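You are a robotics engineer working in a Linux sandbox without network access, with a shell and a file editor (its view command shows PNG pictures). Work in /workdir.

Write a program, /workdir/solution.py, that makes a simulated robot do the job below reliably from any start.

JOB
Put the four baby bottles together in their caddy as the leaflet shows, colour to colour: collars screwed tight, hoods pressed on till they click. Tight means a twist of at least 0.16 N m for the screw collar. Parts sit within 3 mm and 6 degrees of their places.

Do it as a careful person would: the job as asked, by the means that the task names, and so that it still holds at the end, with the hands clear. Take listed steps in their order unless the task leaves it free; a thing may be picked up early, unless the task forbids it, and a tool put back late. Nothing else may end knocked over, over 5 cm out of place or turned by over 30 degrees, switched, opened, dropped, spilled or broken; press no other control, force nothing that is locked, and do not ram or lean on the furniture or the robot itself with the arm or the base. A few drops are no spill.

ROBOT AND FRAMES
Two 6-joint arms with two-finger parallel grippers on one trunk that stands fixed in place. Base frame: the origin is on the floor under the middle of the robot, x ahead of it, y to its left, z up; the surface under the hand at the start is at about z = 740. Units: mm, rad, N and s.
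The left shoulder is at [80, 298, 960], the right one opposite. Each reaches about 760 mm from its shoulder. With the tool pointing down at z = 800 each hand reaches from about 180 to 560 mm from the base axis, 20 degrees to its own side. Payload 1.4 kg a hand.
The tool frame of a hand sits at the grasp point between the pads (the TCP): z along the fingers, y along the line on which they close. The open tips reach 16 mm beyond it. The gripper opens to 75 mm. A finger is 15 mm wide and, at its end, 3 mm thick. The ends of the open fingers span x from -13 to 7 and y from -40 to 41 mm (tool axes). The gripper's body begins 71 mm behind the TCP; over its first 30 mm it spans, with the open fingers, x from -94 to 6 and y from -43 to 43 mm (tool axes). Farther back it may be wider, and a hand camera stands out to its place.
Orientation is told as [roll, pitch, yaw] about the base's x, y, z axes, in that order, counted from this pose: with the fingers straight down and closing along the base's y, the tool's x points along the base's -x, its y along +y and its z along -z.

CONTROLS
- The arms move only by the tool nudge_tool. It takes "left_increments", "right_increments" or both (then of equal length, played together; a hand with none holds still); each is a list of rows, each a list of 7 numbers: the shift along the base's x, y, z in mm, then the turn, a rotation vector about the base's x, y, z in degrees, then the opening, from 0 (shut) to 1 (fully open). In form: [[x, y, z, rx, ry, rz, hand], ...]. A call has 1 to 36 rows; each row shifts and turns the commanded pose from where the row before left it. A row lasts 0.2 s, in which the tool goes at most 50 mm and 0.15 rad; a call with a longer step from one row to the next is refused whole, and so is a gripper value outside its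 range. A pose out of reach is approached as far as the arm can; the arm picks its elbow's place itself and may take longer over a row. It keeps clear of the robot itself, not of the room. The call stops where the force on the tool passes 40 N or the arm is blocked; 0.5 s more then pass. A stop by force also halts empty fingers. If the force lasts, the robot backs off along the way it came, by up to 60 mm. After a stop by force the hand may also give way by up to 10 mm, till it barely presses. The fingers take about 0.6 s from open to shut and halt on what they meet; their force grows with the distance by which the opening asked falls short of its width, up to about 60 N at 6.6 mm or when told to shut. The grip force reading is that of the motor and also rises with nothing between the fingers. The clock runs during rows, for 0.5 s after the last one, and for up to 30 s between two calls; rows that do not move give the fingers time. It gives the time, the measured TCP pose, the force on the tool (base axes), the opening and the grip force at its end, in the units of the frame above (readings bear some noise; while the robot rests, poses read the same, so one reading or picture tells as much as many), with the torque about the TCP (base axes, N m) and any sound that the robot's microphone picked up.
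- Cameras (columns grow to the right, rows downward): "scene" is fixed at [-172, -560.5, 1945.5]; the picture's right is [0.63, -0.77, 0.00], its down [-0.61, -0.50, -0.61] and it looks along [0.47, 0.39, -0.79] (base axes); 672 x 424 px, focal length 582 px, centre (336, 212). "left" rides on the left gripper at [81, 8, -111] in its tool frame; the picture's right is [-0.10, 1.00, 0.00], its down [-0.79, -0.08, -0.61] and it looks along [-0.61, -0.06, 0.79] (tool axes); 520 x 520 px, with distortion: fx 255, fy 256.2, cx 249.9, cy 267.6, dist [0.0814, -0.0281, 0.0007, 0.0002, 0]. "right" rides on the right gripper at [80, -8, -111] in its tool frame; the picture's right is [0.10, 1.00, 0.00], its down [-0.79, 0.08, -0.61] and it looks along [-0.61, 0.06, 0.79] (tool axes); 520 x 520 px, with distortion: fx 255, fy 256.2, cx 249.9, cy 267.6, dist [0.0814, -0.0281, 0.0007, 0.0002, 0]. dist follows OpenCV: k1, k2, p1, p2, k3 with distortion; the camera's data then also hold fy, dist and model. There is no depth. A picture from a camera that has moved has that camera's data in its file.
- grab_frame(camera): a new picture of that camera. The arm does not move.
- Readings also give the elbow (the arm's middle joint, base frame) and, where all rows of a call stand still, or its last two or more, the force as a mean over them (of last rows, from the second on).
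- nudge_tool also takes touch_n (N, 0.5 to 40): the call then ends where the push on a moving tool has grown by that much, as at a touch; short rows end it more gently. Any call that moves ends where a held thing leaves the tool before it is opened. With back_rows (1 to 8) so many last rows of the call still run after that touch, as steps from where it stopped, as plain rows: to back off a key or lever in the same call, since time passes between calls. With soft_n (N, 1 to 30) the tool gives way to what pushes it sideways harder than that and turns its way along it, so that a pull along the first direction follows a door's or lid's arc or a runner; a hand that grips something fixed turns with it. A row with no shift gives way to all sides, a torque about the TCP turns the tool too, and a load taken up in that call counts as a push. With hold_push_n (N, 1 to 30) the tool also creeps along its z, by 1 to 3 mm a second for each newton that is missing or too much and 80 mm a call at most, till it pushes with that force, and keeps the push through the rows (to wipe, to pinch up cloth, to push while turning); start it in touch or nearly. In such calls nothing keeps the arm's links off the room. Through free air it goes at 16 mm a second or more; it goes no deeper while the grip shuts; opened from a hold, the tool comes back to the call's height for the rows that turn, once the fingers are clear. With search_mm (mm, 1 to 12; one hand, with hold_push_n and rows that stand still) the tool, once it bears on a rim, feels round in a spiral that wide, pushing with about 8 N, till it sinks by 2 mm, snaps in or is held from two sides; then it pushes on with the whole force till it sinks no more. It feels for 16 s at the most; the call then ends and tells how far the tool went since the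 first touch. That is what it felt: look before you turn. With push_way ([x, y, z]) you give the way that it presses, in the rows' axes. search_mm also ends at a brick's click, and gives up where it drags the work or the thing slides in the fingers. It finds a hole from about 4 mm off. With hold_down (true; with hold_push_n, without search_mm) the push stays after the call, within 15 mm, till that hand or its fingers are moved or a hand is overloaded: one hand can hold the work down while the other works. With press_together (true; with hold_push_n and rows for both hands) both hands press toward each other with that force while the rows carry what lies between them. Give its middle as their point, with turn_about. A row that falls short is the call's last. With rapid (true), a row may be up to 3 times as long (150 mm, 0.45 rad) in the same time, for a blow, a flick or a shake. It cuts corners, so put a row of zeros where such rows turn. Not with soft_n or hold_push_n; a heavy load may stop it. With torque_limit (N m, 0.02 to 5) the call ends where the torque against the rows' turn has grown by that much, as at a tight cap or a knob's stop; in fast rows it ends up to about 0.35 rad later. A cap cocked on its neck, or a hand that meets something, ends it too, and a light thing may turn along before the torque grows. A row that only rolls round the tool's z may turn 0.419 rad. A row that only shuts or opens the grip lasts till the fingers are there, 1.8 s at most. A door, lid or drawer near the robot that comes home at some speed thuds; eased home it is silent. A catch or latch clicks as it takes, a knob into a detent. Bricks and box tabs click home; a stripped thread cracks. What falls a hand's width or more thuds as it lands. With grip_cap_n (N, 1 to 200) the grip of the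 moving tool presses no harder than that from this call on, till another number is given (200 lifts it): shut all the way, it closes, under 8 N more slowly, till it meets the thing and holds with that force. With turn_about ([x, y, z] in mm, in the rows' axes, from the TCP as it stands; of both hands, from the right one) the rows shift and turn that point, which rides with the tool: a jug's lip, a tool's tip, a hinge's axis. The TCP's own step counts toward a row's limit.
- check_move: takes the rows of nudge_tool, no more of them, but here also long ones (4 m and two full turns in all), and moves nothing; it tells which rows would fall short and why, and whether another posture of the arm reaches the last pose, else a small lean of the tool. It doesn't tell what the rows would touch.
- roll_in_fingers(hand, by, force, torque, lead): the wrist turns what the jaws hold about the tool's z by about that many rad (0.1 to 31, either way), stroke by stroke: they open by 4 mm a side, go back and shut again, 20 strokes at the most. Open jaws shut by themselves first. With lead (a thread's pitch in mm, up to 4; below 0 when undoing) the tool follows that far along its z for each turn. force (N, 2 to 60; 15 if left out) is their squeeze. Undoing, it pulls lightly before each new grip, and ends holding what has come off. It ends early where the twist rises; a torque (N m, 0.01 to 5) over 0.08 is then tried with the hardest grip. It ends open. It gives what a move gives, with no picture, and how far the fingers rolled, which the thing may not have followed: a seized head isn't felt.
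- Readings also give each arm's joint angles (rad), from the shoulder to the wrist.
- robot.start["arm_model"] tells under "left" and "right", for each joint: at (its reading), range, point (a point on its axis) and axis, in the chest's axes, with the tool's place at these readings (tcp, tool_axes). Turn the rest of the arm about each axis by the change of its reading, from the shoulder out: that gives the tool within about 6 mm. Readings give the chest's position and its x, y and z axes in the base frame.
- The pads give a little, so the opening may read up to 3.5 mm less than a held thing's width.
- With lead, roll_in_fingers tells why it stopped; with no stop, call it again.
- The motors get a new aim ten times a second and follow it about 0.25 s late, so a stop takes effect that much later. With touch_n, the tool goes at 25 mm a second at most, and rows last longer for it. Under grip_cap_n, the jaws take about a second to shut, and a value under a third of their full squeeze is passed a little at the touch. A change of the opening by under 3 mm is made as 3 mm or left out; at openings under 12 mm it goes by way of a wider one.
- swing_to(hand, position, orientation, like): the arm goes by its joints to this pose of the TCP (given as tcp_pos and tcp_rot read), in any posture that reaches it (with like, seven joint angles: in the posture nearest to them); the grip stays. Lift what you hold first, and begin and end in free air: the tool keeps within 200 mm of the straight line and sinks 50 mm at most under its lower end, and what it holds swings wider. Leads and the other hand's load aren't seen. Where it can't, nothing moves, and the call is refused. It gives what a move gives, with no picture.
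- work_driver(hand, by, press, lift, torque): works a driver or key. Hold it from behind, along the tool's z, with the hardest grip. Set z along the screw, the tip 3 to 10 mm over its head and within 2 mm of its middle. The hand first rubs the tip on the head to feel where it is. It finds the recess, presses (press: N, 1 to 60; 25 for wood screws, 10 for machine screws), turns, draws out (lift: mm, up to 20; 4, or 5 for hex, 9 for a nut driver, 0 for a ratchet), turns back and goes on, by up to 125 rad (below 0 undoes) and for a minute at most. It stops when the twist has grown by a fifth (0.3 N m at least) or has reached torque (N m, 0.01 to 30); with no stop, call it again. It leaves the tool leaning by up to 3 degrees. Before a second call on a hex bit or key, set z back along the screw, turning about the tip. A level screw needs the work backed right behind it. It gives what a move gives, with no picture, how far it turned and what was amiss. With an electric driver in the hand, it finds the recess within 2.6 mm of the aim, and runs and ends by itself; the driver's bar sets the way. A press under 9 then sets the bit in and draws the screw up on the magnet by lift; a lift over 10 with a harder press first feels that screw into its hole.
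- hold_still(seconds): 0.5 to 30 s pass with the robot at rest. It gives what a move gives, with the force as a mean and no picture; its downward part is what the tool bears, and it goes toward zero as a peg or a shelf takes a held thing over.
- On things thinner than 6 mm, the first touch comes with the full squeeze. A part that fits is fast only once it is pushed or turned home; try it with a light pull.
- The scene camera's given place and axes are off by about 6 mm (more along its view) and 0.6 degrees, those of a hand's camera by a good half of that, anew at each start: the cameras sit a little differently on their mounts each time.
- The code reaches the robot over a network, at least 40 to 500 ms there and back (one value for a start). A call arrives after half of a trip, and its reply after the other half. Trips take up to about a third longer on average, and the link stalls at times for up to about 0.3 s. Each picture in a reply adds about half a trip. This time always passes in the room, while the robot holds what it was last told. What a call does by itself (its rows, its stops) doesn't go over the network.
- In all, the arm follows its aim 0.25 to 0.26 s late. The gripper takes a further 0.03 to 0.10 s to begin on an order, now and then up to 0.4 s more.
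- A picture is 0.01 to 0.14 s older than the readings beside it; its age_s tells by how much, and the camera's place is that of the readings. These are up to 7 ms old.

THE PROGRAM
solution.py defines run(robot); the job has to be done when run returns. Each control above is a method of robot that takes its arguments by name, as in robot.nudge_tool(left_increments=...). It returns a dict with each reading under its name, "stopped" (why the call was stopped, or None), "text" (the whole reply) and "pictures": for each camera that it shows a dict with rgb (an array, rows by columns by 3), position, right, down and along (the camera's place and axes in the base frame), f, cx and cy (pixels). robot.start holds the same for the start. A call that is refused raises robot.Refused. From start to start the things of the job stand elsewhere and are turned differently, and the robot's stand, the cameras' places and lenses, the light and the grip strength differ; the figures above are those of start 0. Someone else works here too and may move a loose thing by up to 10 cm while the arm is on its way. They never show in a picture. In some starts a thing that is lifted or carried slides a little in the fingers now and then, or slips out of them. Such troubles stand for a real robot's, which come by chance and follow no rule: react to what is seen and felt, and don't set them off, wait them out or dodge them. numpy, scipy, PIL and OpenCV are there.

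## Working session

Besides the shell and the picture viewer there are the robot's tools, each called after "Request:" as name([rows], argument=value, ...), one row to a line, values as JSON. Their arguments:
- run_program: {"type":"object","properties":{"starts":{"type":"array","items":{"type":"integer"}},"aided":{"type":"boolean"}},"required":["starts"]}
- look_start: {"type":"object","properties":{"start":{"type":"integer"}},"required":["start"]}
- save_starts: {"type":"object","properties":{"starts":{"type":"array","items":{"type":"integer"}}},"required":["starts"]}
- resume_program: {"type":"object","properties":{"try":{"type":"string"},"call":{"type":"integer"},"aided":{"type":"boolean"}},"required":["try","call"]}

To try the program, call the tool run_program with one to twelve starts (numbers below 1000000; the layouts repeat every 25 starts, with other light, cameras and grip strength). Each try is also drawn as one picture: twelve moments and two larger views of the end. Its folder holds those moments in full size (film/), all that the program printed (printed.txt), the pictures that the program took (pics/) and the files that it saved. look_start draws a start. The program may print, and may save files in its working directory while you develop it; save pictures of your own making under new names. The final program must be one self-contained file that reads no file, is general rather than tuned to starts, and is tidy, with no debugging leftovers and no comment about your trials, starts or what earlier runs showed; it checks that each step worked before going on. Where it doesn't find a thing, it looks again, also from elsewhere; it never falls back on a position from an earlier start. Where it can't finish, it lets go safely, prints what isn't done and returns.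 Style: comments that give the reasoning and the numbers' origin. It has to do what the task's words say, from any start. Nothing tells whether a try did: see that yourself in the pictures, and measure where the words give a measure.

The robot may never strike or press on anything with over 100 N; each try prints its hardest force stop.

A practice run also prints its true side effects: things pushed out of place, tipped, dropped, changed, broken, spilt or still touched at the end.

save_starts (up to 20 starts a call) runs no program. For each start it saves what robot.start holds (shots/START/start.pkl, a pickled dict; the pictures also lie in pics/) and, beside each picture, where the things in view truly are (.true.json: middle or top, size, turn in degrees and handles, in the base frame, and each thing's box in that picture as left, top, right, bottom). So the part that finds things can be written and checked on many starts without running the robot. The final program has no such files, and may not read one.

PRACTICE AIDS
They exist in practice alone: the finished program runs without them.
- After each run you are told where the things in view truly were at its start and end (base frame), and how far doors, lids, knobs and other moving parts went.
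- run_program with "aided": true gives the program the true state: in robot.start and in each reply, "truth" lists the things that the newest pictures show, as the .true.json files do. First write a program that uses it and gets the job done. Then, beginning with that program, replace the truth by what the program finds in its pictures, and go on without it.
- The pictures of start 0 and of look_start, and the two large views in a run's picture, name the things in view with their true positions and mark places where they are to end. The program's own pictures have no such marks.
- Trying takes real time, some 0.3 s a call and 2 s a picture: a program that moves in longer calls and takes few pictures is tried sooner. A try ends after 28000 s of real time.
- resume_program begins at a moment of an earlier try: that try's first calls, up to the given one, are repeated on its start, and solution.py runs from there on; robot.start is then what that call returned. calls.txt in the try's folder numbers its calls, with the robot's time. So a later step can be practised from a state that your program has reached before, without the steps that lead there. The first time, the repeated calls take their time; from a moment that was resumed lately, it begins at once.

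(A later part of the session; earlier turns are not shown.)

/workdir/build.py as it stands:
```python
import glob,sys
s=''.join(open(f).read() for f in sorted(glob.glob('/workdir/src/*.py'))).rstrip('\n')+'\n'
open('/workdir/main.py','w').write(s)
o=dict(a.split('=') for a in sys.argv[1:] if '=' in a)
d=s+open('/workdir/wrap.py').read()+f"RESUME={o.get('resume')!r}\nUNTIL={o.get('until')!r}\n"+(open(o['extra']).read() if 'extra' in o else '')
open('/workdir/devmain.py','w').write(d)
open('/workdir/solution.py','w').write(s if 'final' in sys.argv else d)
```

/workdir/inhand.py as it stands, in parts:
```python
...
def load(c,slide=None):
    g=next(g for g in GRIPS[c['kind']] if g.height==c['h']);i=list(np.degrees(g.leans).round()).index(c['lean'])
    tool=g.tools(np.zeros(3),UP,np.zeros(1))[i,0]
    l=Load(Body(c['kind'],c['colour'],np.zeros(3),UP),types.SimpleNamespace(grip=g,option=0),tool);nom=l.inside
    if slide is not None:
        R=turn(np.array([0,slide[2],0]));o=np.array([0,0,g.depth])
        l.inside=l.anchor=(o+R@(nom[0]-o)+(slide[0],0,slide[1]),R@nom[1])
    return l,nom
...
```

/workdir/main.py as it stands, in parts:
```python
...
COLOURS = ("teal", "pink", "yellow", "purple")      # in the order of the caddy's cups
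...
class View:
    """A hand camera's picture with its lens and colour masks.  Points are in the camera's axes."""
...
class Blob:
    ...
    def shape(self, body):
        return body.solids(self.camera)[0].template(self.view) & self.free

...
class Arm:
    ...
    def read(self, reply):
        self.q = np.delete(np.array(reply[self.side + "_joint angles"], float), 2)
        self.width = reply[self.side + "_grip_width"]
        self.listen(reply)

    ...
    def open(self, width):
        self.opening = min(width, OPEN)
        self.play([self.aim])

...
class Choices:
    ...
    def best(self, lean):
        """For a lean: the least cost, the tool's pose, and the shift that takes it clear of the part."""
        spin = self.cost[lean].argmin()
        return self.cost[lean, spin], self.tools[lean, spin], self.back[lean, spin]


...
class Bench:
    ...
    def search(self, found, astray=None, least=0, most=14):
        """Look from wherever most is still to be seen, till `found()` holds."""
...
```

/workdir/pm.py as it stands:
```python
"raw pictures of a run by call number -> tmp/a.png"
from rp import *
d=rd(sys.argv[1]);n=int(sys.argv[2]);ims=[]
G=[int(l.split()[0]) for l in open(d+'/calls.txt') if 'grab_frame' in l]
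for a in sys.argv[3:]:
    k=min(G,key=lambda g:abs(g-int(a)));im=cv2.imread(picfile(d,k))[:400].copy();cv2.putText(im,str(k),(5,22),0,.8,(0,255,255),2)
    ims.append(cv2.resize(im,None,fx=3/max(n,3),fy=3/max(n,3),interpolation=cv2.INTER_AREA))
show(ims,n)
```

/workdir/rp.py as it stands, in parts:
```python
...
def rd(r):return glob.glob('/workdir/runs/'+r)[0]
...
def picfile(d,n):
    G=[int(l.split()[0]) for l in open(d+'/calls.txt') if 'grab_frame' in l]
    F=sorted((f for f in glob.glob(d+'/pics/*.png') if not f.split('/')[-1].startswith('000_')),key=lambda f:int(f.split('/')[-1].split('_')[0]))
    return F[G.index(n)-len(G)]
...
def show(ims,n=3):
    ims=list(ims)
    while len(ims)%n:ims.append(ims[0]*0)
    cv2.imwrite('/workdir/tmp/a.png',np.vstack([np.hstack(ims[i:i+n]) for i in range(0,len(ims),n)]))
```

View /workdir/tmp/a.png

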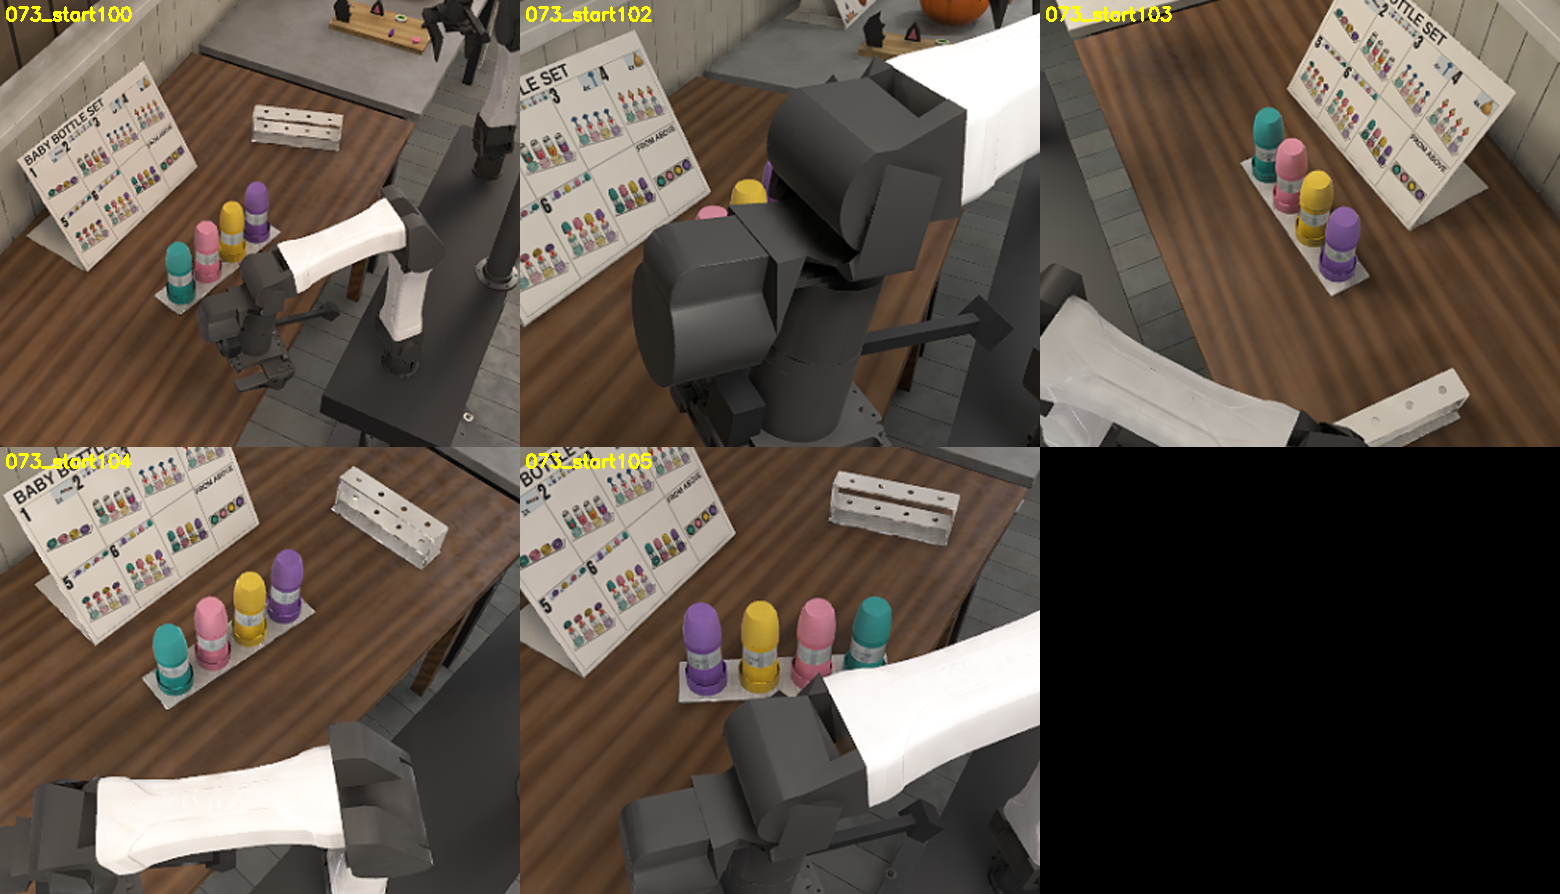

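```bash
cd /workdir && cat > tmp/ts3.py <<'EOF'
import glob,re,numpy as np,collections
c=collections.defaultdict(collections.Counter)
for f in sorted(glob.glob('/workdir/runs/0[4-7]*/log.txt')):
    L=open(f).read().split('\n');run=f.split('/')[-2]
    if run in('058_start24','071_start70','072_start70'):continue
    for i,l in enumerate(L):
        m=re.search(r'take grip (26|4.5) lean (\S+) open \d+ cost (\S+) \S+ (\w+)',l)
        if not m or float(m[2])<42:continue
        blk=[]
        for x in L[i+1:]:
            if '== fit' in x or 'take grip' in x:break
            blk.append(x)
        t='\n'.join(blk)
        if 'DROP' in t:continue
        tr=re.search('TROUBLE (.*)',t);e=re.findall(r'tan teat \[.*?\] t\d+ s\d+a? true-est \[.*?\] tilt (\d+)',blk[-1])
        o=tr[1][:40] if tr else 'tipped' if e and int(e[0])>30 else 'ok'
        c[m[1],m[4],float(m[3])>=1.5][o]+=1
        if o!='ok':print(run,l[:75],o)
for k in sorted(c):print(k,dict(c[k]))
EOF
./py tmp/ts3.py; n=$(grep grab_frame runs/073_start102/calls.txt | tail -7 | awk '{print $1}' | sed -n '1p;2p;7p' | tr '\n' ' '); ./py pm.py 073_start102 3 $n
```

```text
053_start14  451    803  take grip 4.5 lean 42.0 open 52 cost 0.4 0.5 seat [553.2 122.7 the right arm stopped: stopped in row 28
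056_start1  440    939  take grip 4.5 lean 48.0 open 52 cost 3.7 0.5 seat [499.9  39.5 the right arm stopped: something is in t
061_start24  516   1215  take grip 26 lean 54.0 open 34 cost 0.5 0.4 RELAY [550.  345.  the tan teat is not where it was
063_start26  747   1525  take grip 4.5 lean 48.0 open 52 cost 2.6 0.5 seat [513.  121.2 the right arm stopped: stopped in row 5 
063_start43  728   1600  take grip 4.5 lean 42.0 open 52 cost 0.4 0.4 seat [506.6 201.1 the tan teat is not where it was
063_start43  750   1663  take grip 4.5 lean 42.0 open 52 cost 3.9 0.4 seat [506.6 201.1 the tan teat is not where it was
063_start43  761   1692  take grip 4.5 lean 48.0 open 52 cost 4.7 0.5 seat [506.6 201.1 the tan teat is not where it was
069_start74 3521   7903  take grip 26 lean 42.0 open 34 cost 1.4 0.3 RELAY [370.  -30.  the left arm stopped: something is in th
074_start101  560   1150  take grip 4.5 lean 48.0 open 52 cost 2.6 0.5 seat [494.9  41.4 the right arm stopped: something is in t
('26', 'RELAY', False) {'ok': 10, 'the tan teat is not where it was': 1, 'the left arm stopped: something is in th': 1}
('26', 'RELAY', True) {'ok': 13}
('4.5', 'seat', False) {'ok': 23, 'the right arm stopped: stopped in row 28': 1, 'the tan teat is not where it was': 1}
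('4.5', 'seat', True) {'the right arm stopped: something is in t': 2, 'ok': 4, 'the right arm stopped: stopped in row 5 ': 1, 'the tan teat is not where it was': 2}
```

View /workdir/tmp/a.png

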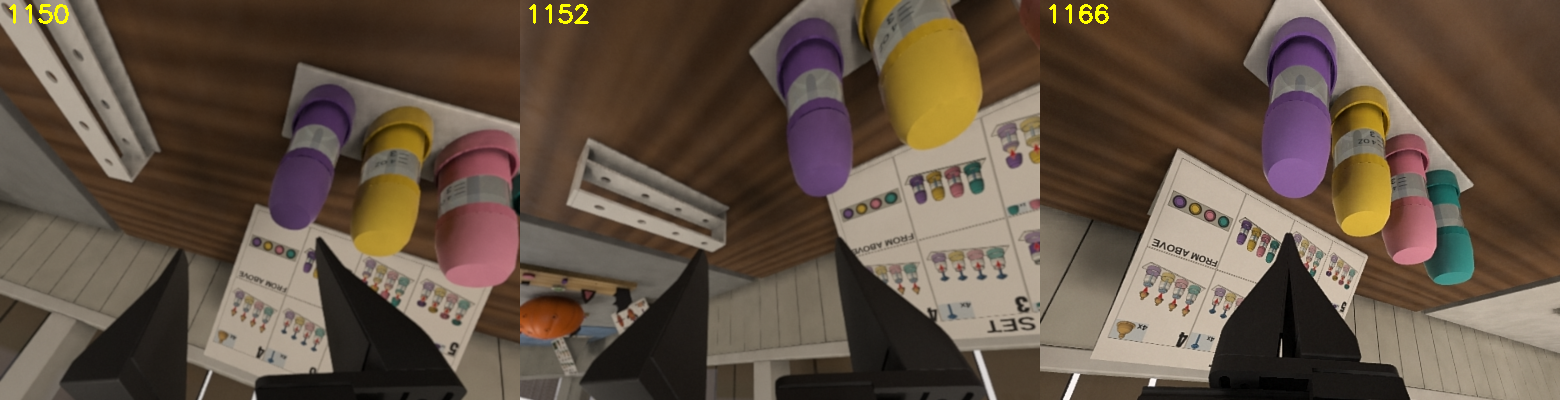

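```bash
cd /workdir && python3 build.py final && cmp solution.py main.py && rm -rf src075 && cp -r src src075
```

```text
(no output)
```

Request:
run_program(starts=[106,107,108,109,110,126])

```text
start 106: the program ran to its end; ended at 2064 s after 1085 calls; force stops 0; side effects: none; picture: runs/075_start106/film.png
truly, at the start (base frame, mm): bottle caddy middle [392.0, -91.0, 756.0], turned -179.0 degrees; baby bottle middle [495.0, 445.0, 790.0], turned 118.0 degrees; vent tube middle [580.0, -424.0, 753.0], turned -147.0 degrees; teat middle [377.0, -182.0, 760.0], turned 54.0 degrees; baby bottle middle [450.0, 71.0, 790.0], turned 27.0 degrees; vent tube middle [307.0, -516.0, 753.0], turned -136.0 degrees; teat middle [520.0, -304.0, 760.0], turned -18.0 degrees; baby bottle middle [712.0, 316.0, 790.0], turned 110.0 degrees; vent tube middle [315.0, -382.0, 753.0], turned 98.0 degrees; teat middle [551.0, 36.0, 760.0], turned 78.0 degrees; baby bottle middle [411.0, 212.0, 790.0], turned -144.0 degrees; vent tube middle [405.0, -512.0, 753.0], turned -61.0 degrees; teat middle [537.0, -533.0, 760.0], turned -23.0 degrees; screw collar middle [279.0, -307.0, 749.0], turned 81.0 degrees; bottle hood middle [566.0, 278.0, 764.0], turned -168.0 degrees; screw collar middle [395.0, -283.0, 749.0], turned -29.0 degrees
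truly, at the end (base frame, mm): bottle caddy middle [391.0, -91.0, 756.0], turned -179.0 degrees; baby bottle middle [515.0, -88.0, 798.0], turned -98.0 degrees; baby bottle middle [433.0, -90.0, 798.0], turned 58.0 degrees; vent tube middle [515.0, -88.0, 816.0], turned -28.0 degrees; screw collar middle [515.0, -88.0, 846.0], turned -134.0 degrees; bottle hood middle [515.0, -88.0, 873.0], turned 178.0 degrees; screw collar middle [433.0, -90.0, 846.0], turned -123.0 degrees; bottle hood middle [433.0, -90.0, 873.0], turned -151.0 degrees; bottle hood middle [351.0, -92.0, 873.0], turned 135.0 degrees; drying stand middle [401.0, -452.0, 780.0], turned -91.0 degrees
Trying again: the tan teat is not where it was.

start 107: the program ran to its end; ended at 2394 s after 1176 calls; force stops 0; side effects: none; picture: runs/075_start107/film.png
truly, at the start (base frame, mm): bottle caddy middle [532.0, 10.0, 756.0], turned -90.0 degrees; baby bottle middle [447.0, 10.0, 790.0], turned -92.0 degrees; vent tube middle [278.0, -309.0, 753.0], turned 6.0 degrees; teat middle [618.0, 103.0, 760.0], turned -30.0 degrees; baby bottle middle [584.0, 288.0, 790.0], turned 35.0 degrees; vent tube middle [681.0, -275.0, 753.0], turned -133.0 degrees; teat middle [569.0, -285.0, 760.0], turned 3.0 degrees; baby bottle middle [650.0, 420.0, 790.0], turned -142.0 degrees; vent tube middle [462.0, -83.0, 753.0], turned -153.0 degrees; teat middle [716.0, -359.0, 760.0], turned -87.0 degrees; baby bottle middle [501.0, 432.0, 790.0], turned 172.0 degrees; vent tube middle [457.0, -280.0, 753.0], turned 135.0 degrees; teat middle [397.0, -449.0, 760.0], turned 86.0 degrees; screw collar middle [599.0, -503.0, 749.0], turned 110.0 degrees; bottle hood middle [485.0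, 275.0, 764.0], turned -44.0 degrees; screw collar middle [316.0, -169.0, 749.0], turned 171.0 degrees
truly, at the end (base frame, mm): bottle caddy middle [491.0, 3.0, 756.0], turned -95.0 degrees; baby bottle middle [503.0, 125.0, 798.0], turned 70.0 degrees; baby bottle middle [496.0, 42.0, 798.0], turned 84.0 degrees; vent tube middle [479.0, -120.0, 816.0], turned -106.0 degrees; baby bottle middle [489.0, -38.0, 798.0], turned -172.0 degrees; vent tube middle [489.0, -38.0, 816.0], turned 82.0 degrees; baby bottle middle [479.0, -120.0, 798.0], turned 158.0 degrees; screw collar middle [503.0, 125.0, 846.0], turned 153.0 degrees; bottle hood middle [503.0, 125.0, 873.0], turned -66.0 degrees; screw collar middle [496.0, 42.0, 846.0], turned 147.0 degrees; bottle hood middle [496.0, 42.0, 873.0], turned -10.0 degrees; screw collar middle [489.0, -38.0, 846.0], turned 122.0 degrees; bottle hood middle [489.0, -38.0, 873.0], turned 104.0 degrees; screw collar middle [479.0, -120.0, 846.0], turned -144.0 degrees; bottle hood middle [479.0, -120.0, 873.0], turned 163.0 degrees; drying stand middle [473.0, -371.0, 780.0], turned -90.0 degrees

start 108: the program ran to its end; ended at 2812 s after 1304 calls; force stops 0; side effects: none; picture: runs/075_start108/film.png
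truly, at the start (base frame, mm): bottle caddy middle [536.0, -75.0, 756.0], turned -88.0 degrees; baby bottle middle [349.0, 65.0, 790.0], turned 152.0 degrees; vent tube middle [442.0, -265.0, 753.0], turned 98.0 degrees; teat middle [436.0, 38.0, 760.0], turned 70.0 degrees; baby bottle middle [487.0, 324.0, 790.0], turned -51.0 degrees; vent tube middle [520.0, -536.0, 753.0], turned 93.0 degrees; teat middle [533.0, -360.0, 760.0], turned -100.0 degrees; baby bottle middle [538.0, 154.0, 790.0], turned -66.0 degrees; vent tube middle [307.0, -362.0, 753.0], turned 104.0 degrees; teat middle [415.0, -63.0, 760.0], turned 155.0 degrees; baby bottle middle [679.0, 131.0, 790.0], turned -54.0 degrees; vent tube middle [242.0, -513.0, 753.0], turned 138.0 degrees; teat middle [649.0, -442.0, 760.0], turned -47.0 degrees; screw collar middle [303.0, -205.0, 749.0], turned 39.0 degrees; bottle hood middle [237.0, 118.0, 764.0], turned 138.0 degrees; screw collar middle [444.0, -352.0, 749.0], turned -72.0 degrees
truly, at the end (base frame, mm): bottle caddy middle [507.0, -83.0, 756.0], turned -76.0 degrees; baby bottle middle [479.0, 37.0, 798.0], turned -151.0 degrees; baby bottle middle [537.0, -202.0, 798.0], turned -106.0 degrees; screw collar middle [479.0, 37.0, 846.0], turned -52.0 degrees; bottle hood middle [479.0, 37.0, 873.0], turned -94.0 degrees; screw collar middle [497.0, -42.0, 846.0], turned -66.0 degrees; bottle hood middle [497.0, -42.0, 873.0], turned -173.0 degrees; bottle hood middle [537.0, -202.0, 873.0], turned 177.0 degrees; drying stand middle [438.0, -460.0, 780.0], turned -87.0 degrees; folded t-shirt middle [348.0, 856.0, 770.0], turned -89.0 degrees; folded t-shirt middle [353.0, 861.0, 750.0], turned -91.0 degrees
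Trying again: the left arm stopped: something is in the way.

start 109: the program ran to its end; ended at 2182 s after 1140 calls; force stops 0; side effects: none; picture: runs/075_start109/film.png
truly, at the start (base frame, mm): bottle caddy middle [482.0, 60.0, 756.0], turned -90.0 degrees; baby bottle middle [376.0, 113.0, 790.0], turned -151.0 degrees; vent tube middle [327.0, -59.0, 753.0], turned -76.0 degrees; teat middle [404.0, -169.0, 760.0], turned 17.0 degrees; baby bottle middle [208.0, 344.0, 790.0], turned -135.0 degrees; vent tube middle [327.0, -244.0, 753.0], turned 54.0 degrees; teat middle [457.0, -416.0, 760.0], turned -106.0 degrees; baby bottle middle [344.0, 320.0, 790.0], turned 77.0 degrees; vent tube middle [368.0, -16.0, 753.0], turned 96.0 degrees; teat middle [575.0, 62.0, 760.0], turned 48.0 degrees; baby bottle middle [609.0, 427.0, 790.0], turned -15.0 degrees; vent tube middle [653.0, -230.0, 753.0], turned -76.0 degrees; teat middle [715.0, -243.0, 760.0], turned -124.0 degrees; screw collar middle [239.0, -212.0, 749.0], turned 37.0 degrees; bottle hood middle [308.0, 471.0, 764.0], turned -166.0 degrees; screw collar middle [602.0, -324.0, 749.0], turned 68.0 degrees
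truly, at the end (base frame, mm): bottle caddy middle [482.0, 60.0, 756.0], turned -90.0 degrees; baby bottle middle [481.0, 182.0, 798.0], turned -91.0 degrees; baby bottle middle [482.0, 101.0, 798.0], turned -120.0 degrees; baby bottle middle [482.0, 19.0, 798.0], turned 74.0 degrees; baby bottle middle [484.0, -62.0, 798.0], turned -50.0 degrees; screw collar middle [481.0, 182.0, 846.0], turned 30.0 degrees; bottle hood middle [481.0, 182.0, 873.0], turned 141.0 degrees; screw collar middle [482.0, 101.0, 846.0], turned -12.0 degrees; bottle hood middle [482.0, 101.0, 873.0], turned -68.0 degrees; screw collar middle [482.0, 19.0, 846.0], turned 104.0 degrees; bottle hood middle [482.0, 19.0, 873.0], turned -127.0 degrees; screw collar middle [484.0, -62.0, 846.0], turned 29.0 degrees; bottle hood middle [484.0, -62.0, 873.0], turned -74.0 degrees; drying stand middle [425.0, -326.0, 780.0], turned -90.0 degrees
Trying again: the left arm stopped: out of reach.
Trying again: the caddy is not where it was.

start 110: the program ran to its end; ended at 2439 s after 1227 calls; force stops 0; side effects: none; picture: runs/075_start110/film.png
truly, at the start (base frame, mm): bottle caddy middle [612.0, -35.0, 756.0], turned -80.0 degrees; baby bottle middle [459.0, 403.0, 790.0], turned 92.0 degrees; vent tube middle [434.0, -370.0, 755.0], turned -167.0 degrees; teat middle [450.0, -33.0, 760.0], turned -107.0 degrees; baby bottle middle [457.0, 209.0, 790.0], turned -93.0 degrees; vent tube middle [556.0, -500.0, 753.0], turned -21.0 degrees; teat middle [488.0, -245.0, 760.0], turned -172.0 degrees; baby bottle middle [378.0, 235.0, 790.0], turned -178.0 degrees; vent tube middle [636.0, -483.0, 753.0], turned -70.0 degrees; teat middle [728.0, -378.0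, 760.0], turned -76.0 degrees; baby bottle middle [528.0, 321.0, 790.0], turned 31.0 degrees; vent tube middle [365.0, -530.0, 753.0], turned 123.0 degrees; teat middle [450.0, -543.0, 760.0], turned -160.0 degrees; screw collar middle [350.0, -334.0, 749.0], turned 94.0 degrees; bottle hood middle [613.0, 303.0, 764.0], turned 170.0 degrees; screw collar middle [456.0, -151.0, 749.0], turned -2.0 degrees
truly, at the end (base frame, mm): bottle caddy middle [587.0, -21.0, 756.0], turned -98.0 degrees; baby bottle middle [602.0, 100.0, 798.0], turned -179.0 degrees; vent tube middle [581.0, -62.0, 816.0], turned 80.0 degrees; baby bottle middle [594.0, 20.0, 798.0], turned 6.0 degrees; baby bottle middle [581.0, -62.0, 798.0], turned -139.0 degrees; teat middle [569.0, -142.0, 870.0], turned -3.0 degrees; baby bottle middle [569.0, -142.0, 798.0], turned 44.0 degrees; vent tube middle [595.0, 20.0, 816.0], turned 153.0 degrees; screw collar middle [602.0, 100.0, 846.0], turned 153.0 degrees; bottle hood middle [602.0, 100.0, 873.0], turned 121.0 degrees; screw collar middle [594.0, 20.0, 846.0], turned -58.0 degrees; bottle hood middle [594.0, 19.0, 874.0], turned 149.0 degrees; screw collar middle [581.0, -62.0, 846.0], turned 49.0 degrees; bottle hood middle [581.0, -62.0, 873.0], turned 60.0 degrees; screw collar middle [569.0, -142.0, 846.0], turned 2.0 degrees; bottle hood middle [569.0, -142.0, 873.0], turned 39.0 degrees
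Trying again: there is no way to bring the blue vent.
Trying again: there is no way to bring the blue vent.
Trying again: there is no way to bring the blue vent.
Trying again: there is no way to bring the blue vent.
Trying again: there is no way to bring the blue vent.
Trying again: there is no way to bring the blue vent.

start 126: the program ran to its end; ended at 2625 s after 1289 calls; force stops 0; side effects: none; picture: runs/075_start126/film.png
truly, at the start (base frame, mm): bottle caddy middle [546.0, 72.0, 756.0], turned -91.0 degrees; baby bottle middle [448.0, 56.0, 790.0], turned -24.0 degrees; vent tube middle [573.0, -411.0, 753.0], turned -154.0 degrees; teat middle [759.0, -341.0, 760.0], turned 165.0 degrees; baby bottle middle [389.0, 438.0, 790.0], turned 174.0 degrees; vent tube middle [423.0, -374.0, 753.0], turned -105.0 degrees; teat middle [445.0, -34.0, 760.0], turned -82.0 degrees; baby bottle middle [686.0, 243.0, 790.0], turned -164.0 degrees; vent tube middle [497.0, -397.0, 753.0], turned -75.0 degrees; teat middle [670.0, -3.0, 760.0], turned 117.0 degrees; baby bottle middle [512.0, 466.0, 790.0], turned 55.0 degrees; vent tube middle [369.0, -297.0, 753.0], turned -87.0 degrees; teat middle [556.0, -146.0, 760.0], turned 21.0 degrees; screw collar middle [359.0, -146.0, 749.0], turned 83.0 degrees; bottle hood middle [403.0, 306.0, 764.0], turned 78.0 degrees; screw collar middle [484.0, -197.0, 749.0], turned 3.0 degrees
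truly, at the end (base frame, mm): bottle caddy middle [516.0, 83.0, 756.0], turned -99.0 degrees; baby bottle middle [536.0, 206.0, 798.0], turned 144.0 degrees; baby bottle middle [524.0, 123.0, 798.0], turned -83.0 degrees; vent tube middle [497.0, -37.0, 816.0], turned -61.0 degrees; baby bottle middle [511.0, 42.0, 798.0], turned -179.0 degrees; baby bottle middle [498.0, -37.0, 798.0], turned 89.0 degrees; bottle hood middle [536.0, 206.0, 873.0], turned 70.0 degrees; bottle hood middle [524.0, 123.0, 873.0], turned 85.0 degrees; screw collar middle [511.0, 42.0, 846.0], turned -36.0 degrees; bottle hood middle [511.0, 42.0, 874.0], turned -12.0 degrees; screw collar middle [498.0, -37.0, 846.0], turned 9.0 degrees; bottle hood middle [498.0, -37.0, 873.0], turned -18.0 degrees; drying stand middle [528.0, -315.0, 780.0], turned -94.0 degrees
Trying again: the tan teat is not where it was.
Trying again: the purple collar does not go down on its seat.
```

```bash
cd /workdir && cat > ends.py <<'EOF'
"end views of runs (scene, and the late hand picture that shows most of all four colours) -> tmp/a.png"
from rp import *
ims=[]
for r in sys.argv[1:]:
    d=rd(r);f=sorted(glob.glob(d+'/film/*.png'))[-1];im=cv2.imread(f);h,w=im.shape[:2]
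    im=cv2.resize(im[int(.1*h):int(.85*h),int(.2*w):int(.85*w)],(390,300),interpolation=cv2.INTER_AREA);cv2.putText(im,r,(5,20),0,.6,(0,255,255),2);ims.append(im)
    G=[int(l.split()[0]) for l in open(d+'/calls.txt') if 'grab_frame' in l][-5:];best=None
    for k in G:
        f=picfile(d,k);p=json.load(open(f[:-3]+'json'));p['rgb']=cv2.imread(f)[:,:,::-1];v=View(p)
        s=min(int(v.masks[c].sum()) for c in COLOURS)+k-G[0]
        if not best or s>best[0]:best=s,k,cv2.resize(cv2.imread(f)[:400],(390,300),interpolation=cv2.INTER_AREA)
    cv2.putText(best[2],f'{best[1]} of {G[-1]}',(5,20),0,.6,(0,255,255),2);ims.append(best[2])
show(ims,4)
EOF
./py ends.py 075_start106 075_start107 075_start108 075_start109 075_start110 075_start126
```

```text
(no output)
```

View /workdir/tmp/a.png

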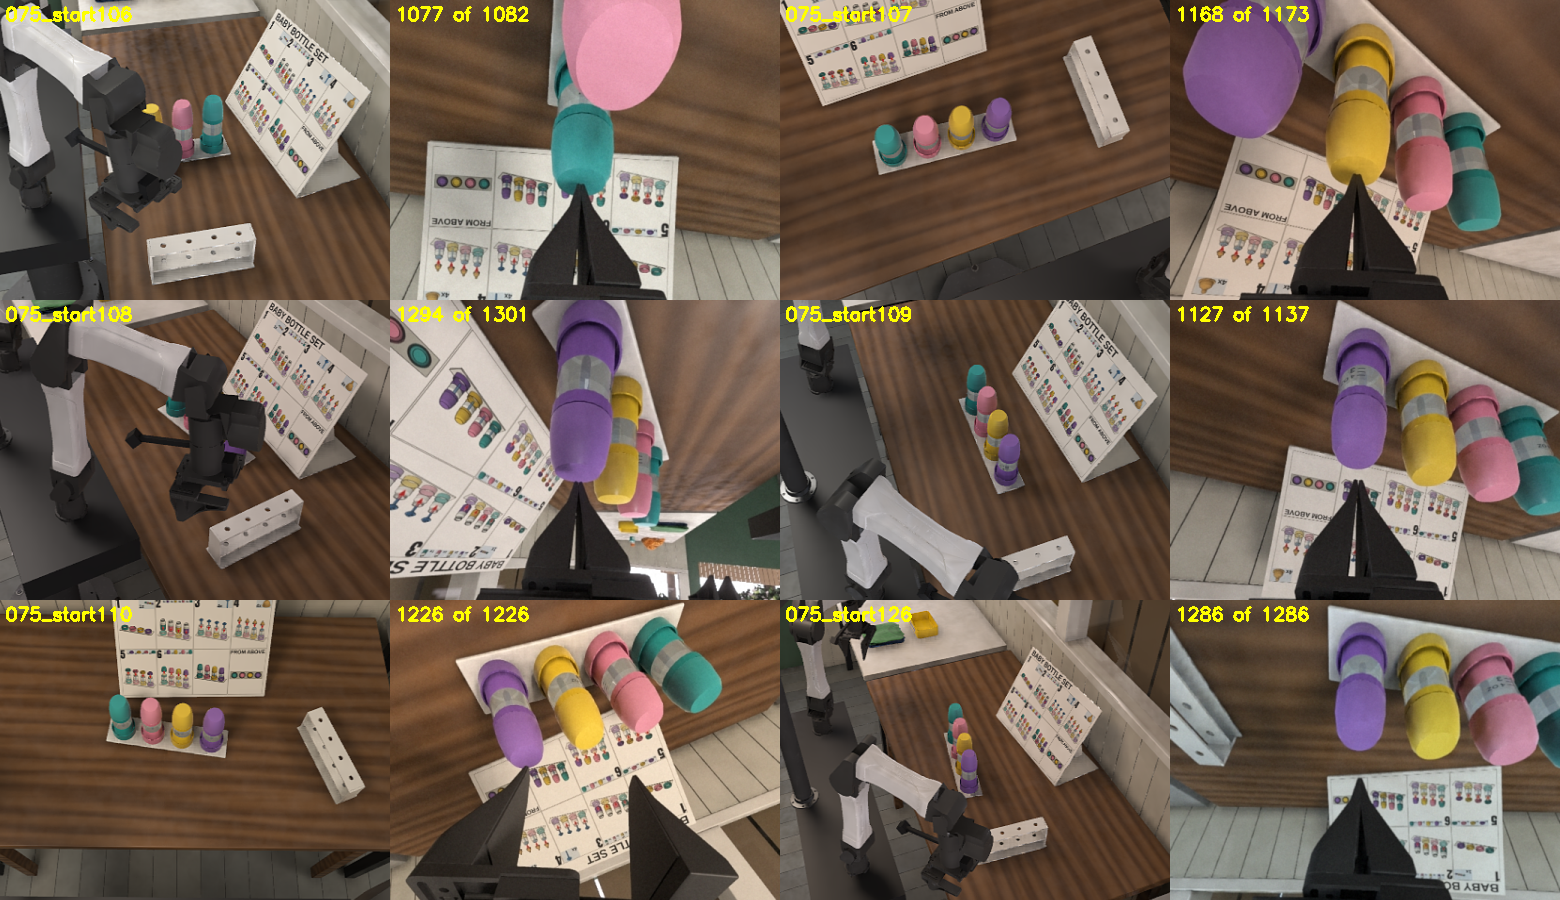

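```bash
cd /workdir && awk '{d=$2-p; if(d>14 && $2<1500)printf "%s:%.0f(%.0f) ",$1,$2,d; p=$2}' runs/075_start110/calls.txt; echo; ls runs/075_start110/film | tr '\n' ' '; ./py pm.py 075_start106 4 1040 1048 1056 1064; cp tmp/a.png tmp/b.png; cat > tmp/t.py <<'EOF'
from rp import *
d=rd('075_start110');F=sorted(glob.glob(d+'/film/*.png'))[4:8]
ims=[cv2.resize(cv2.imread(f)[100:-30,250:],(390,300),interpolation=cv2.INTER_AREA) for f in F]
for im,f in zip(ims,F):cv2.putText(im,f.split('/')[-1],(5,20),0,.6,(0,255,255),2)
cv2.imwrite('tmp/a.png',np.vstack([cv2.imread('tmp/b.png'),np.hstack(ims)]))
EOF
./py tmp/t.py
```

```text
242:457(31) 262:501(16) 305:604(30) 330:672(23) 334:698(22) 338:724(23) 342:750(23) 346:774(20) 350:799(22) 354:819(17) 
00_0s.png 01_53s.png 02_115s.png 03_217s.png 04_344s.png 05_540s.png 06_819s.png 07_1019s.png 08_1257s.png 09_1639s.png 10_2020s.png 11_2439s.png 
```

```bash
cd /workdir && cp tmp/a.png tmp/b.png && ./py pm.py 075_start110 4 329 331 333 339 345 351 353 357 && ./py -c "
import cv2,numpy as np
cv2.imwrite('tmp/a.png',np.vstack([cv2.imread('tmp/b.png'),cv2.imread('tmp/a.png')]))"
```

```text
(no output)
```

View /workdir/tmp/a.png

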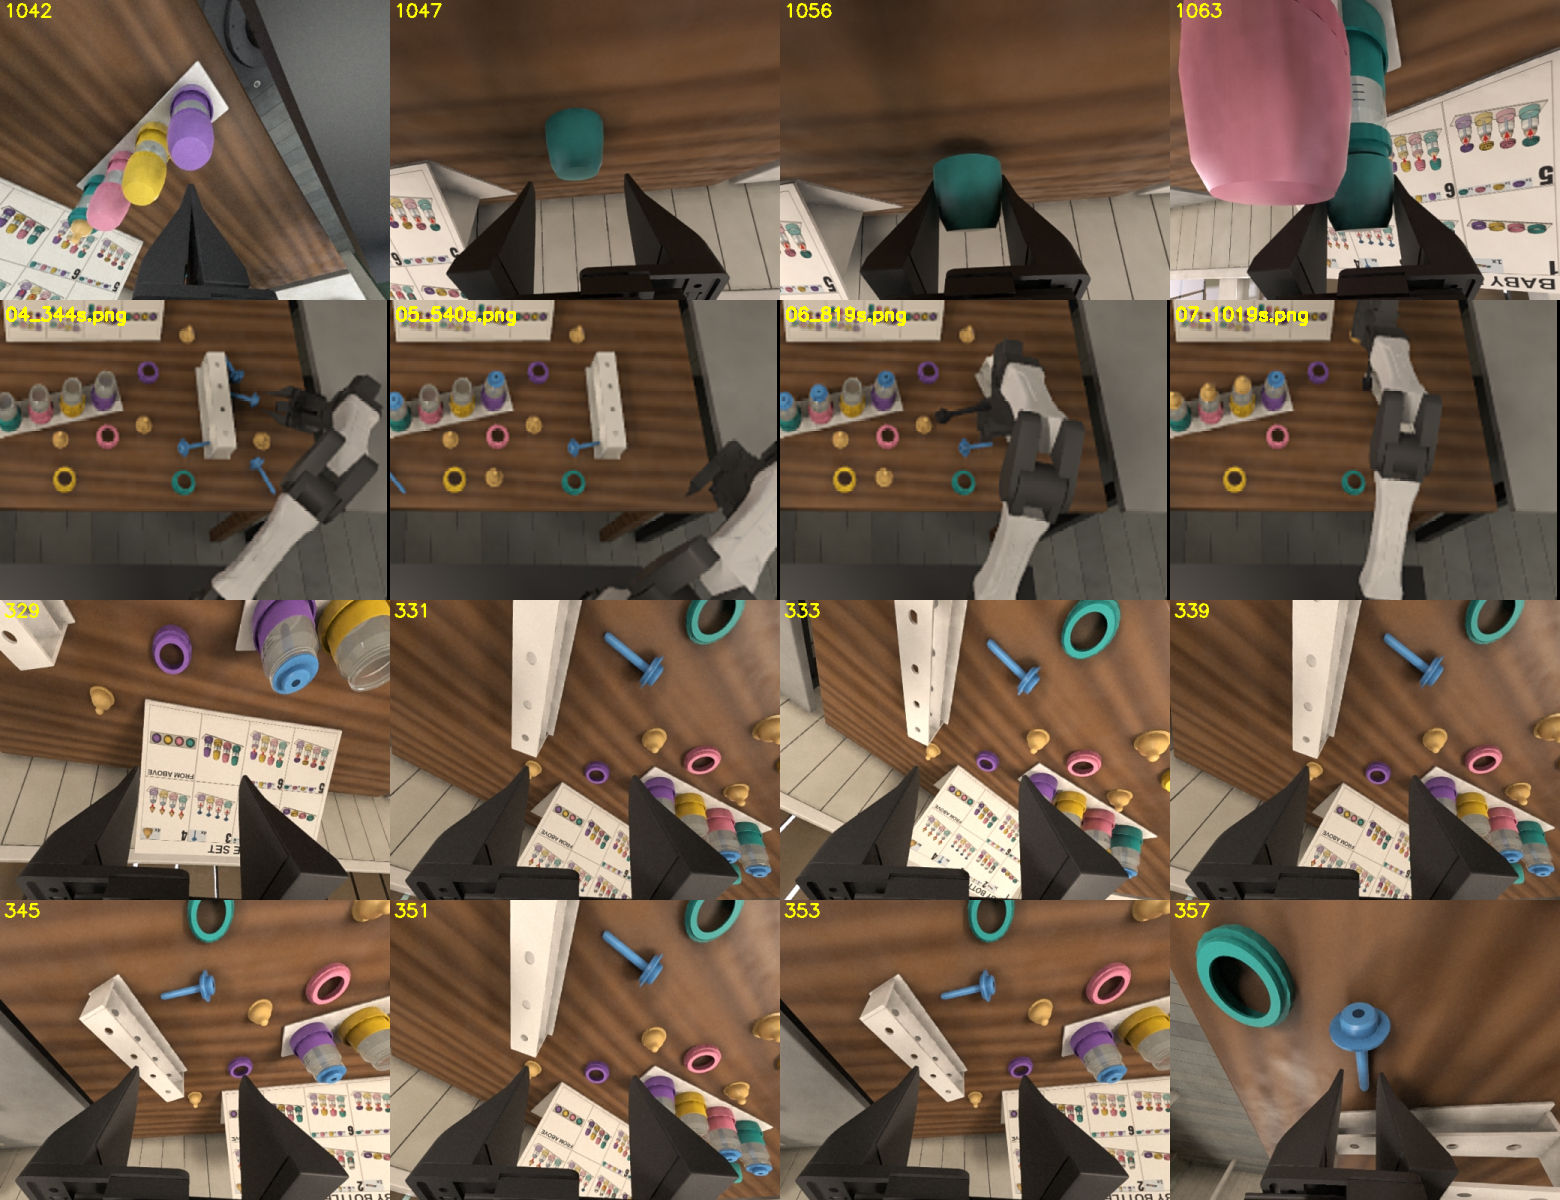

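```bash
cd /workdir && cmp solution.py main.py && echo same && wc -l solution.py && ./py tmp/lint.py; diff -r src src075 && echo srcsame
```

```text
same
2962 solution.py
once ['run']
never read set()
2963 lines; >120: 34 >130: 0 max 125
srcsame
```

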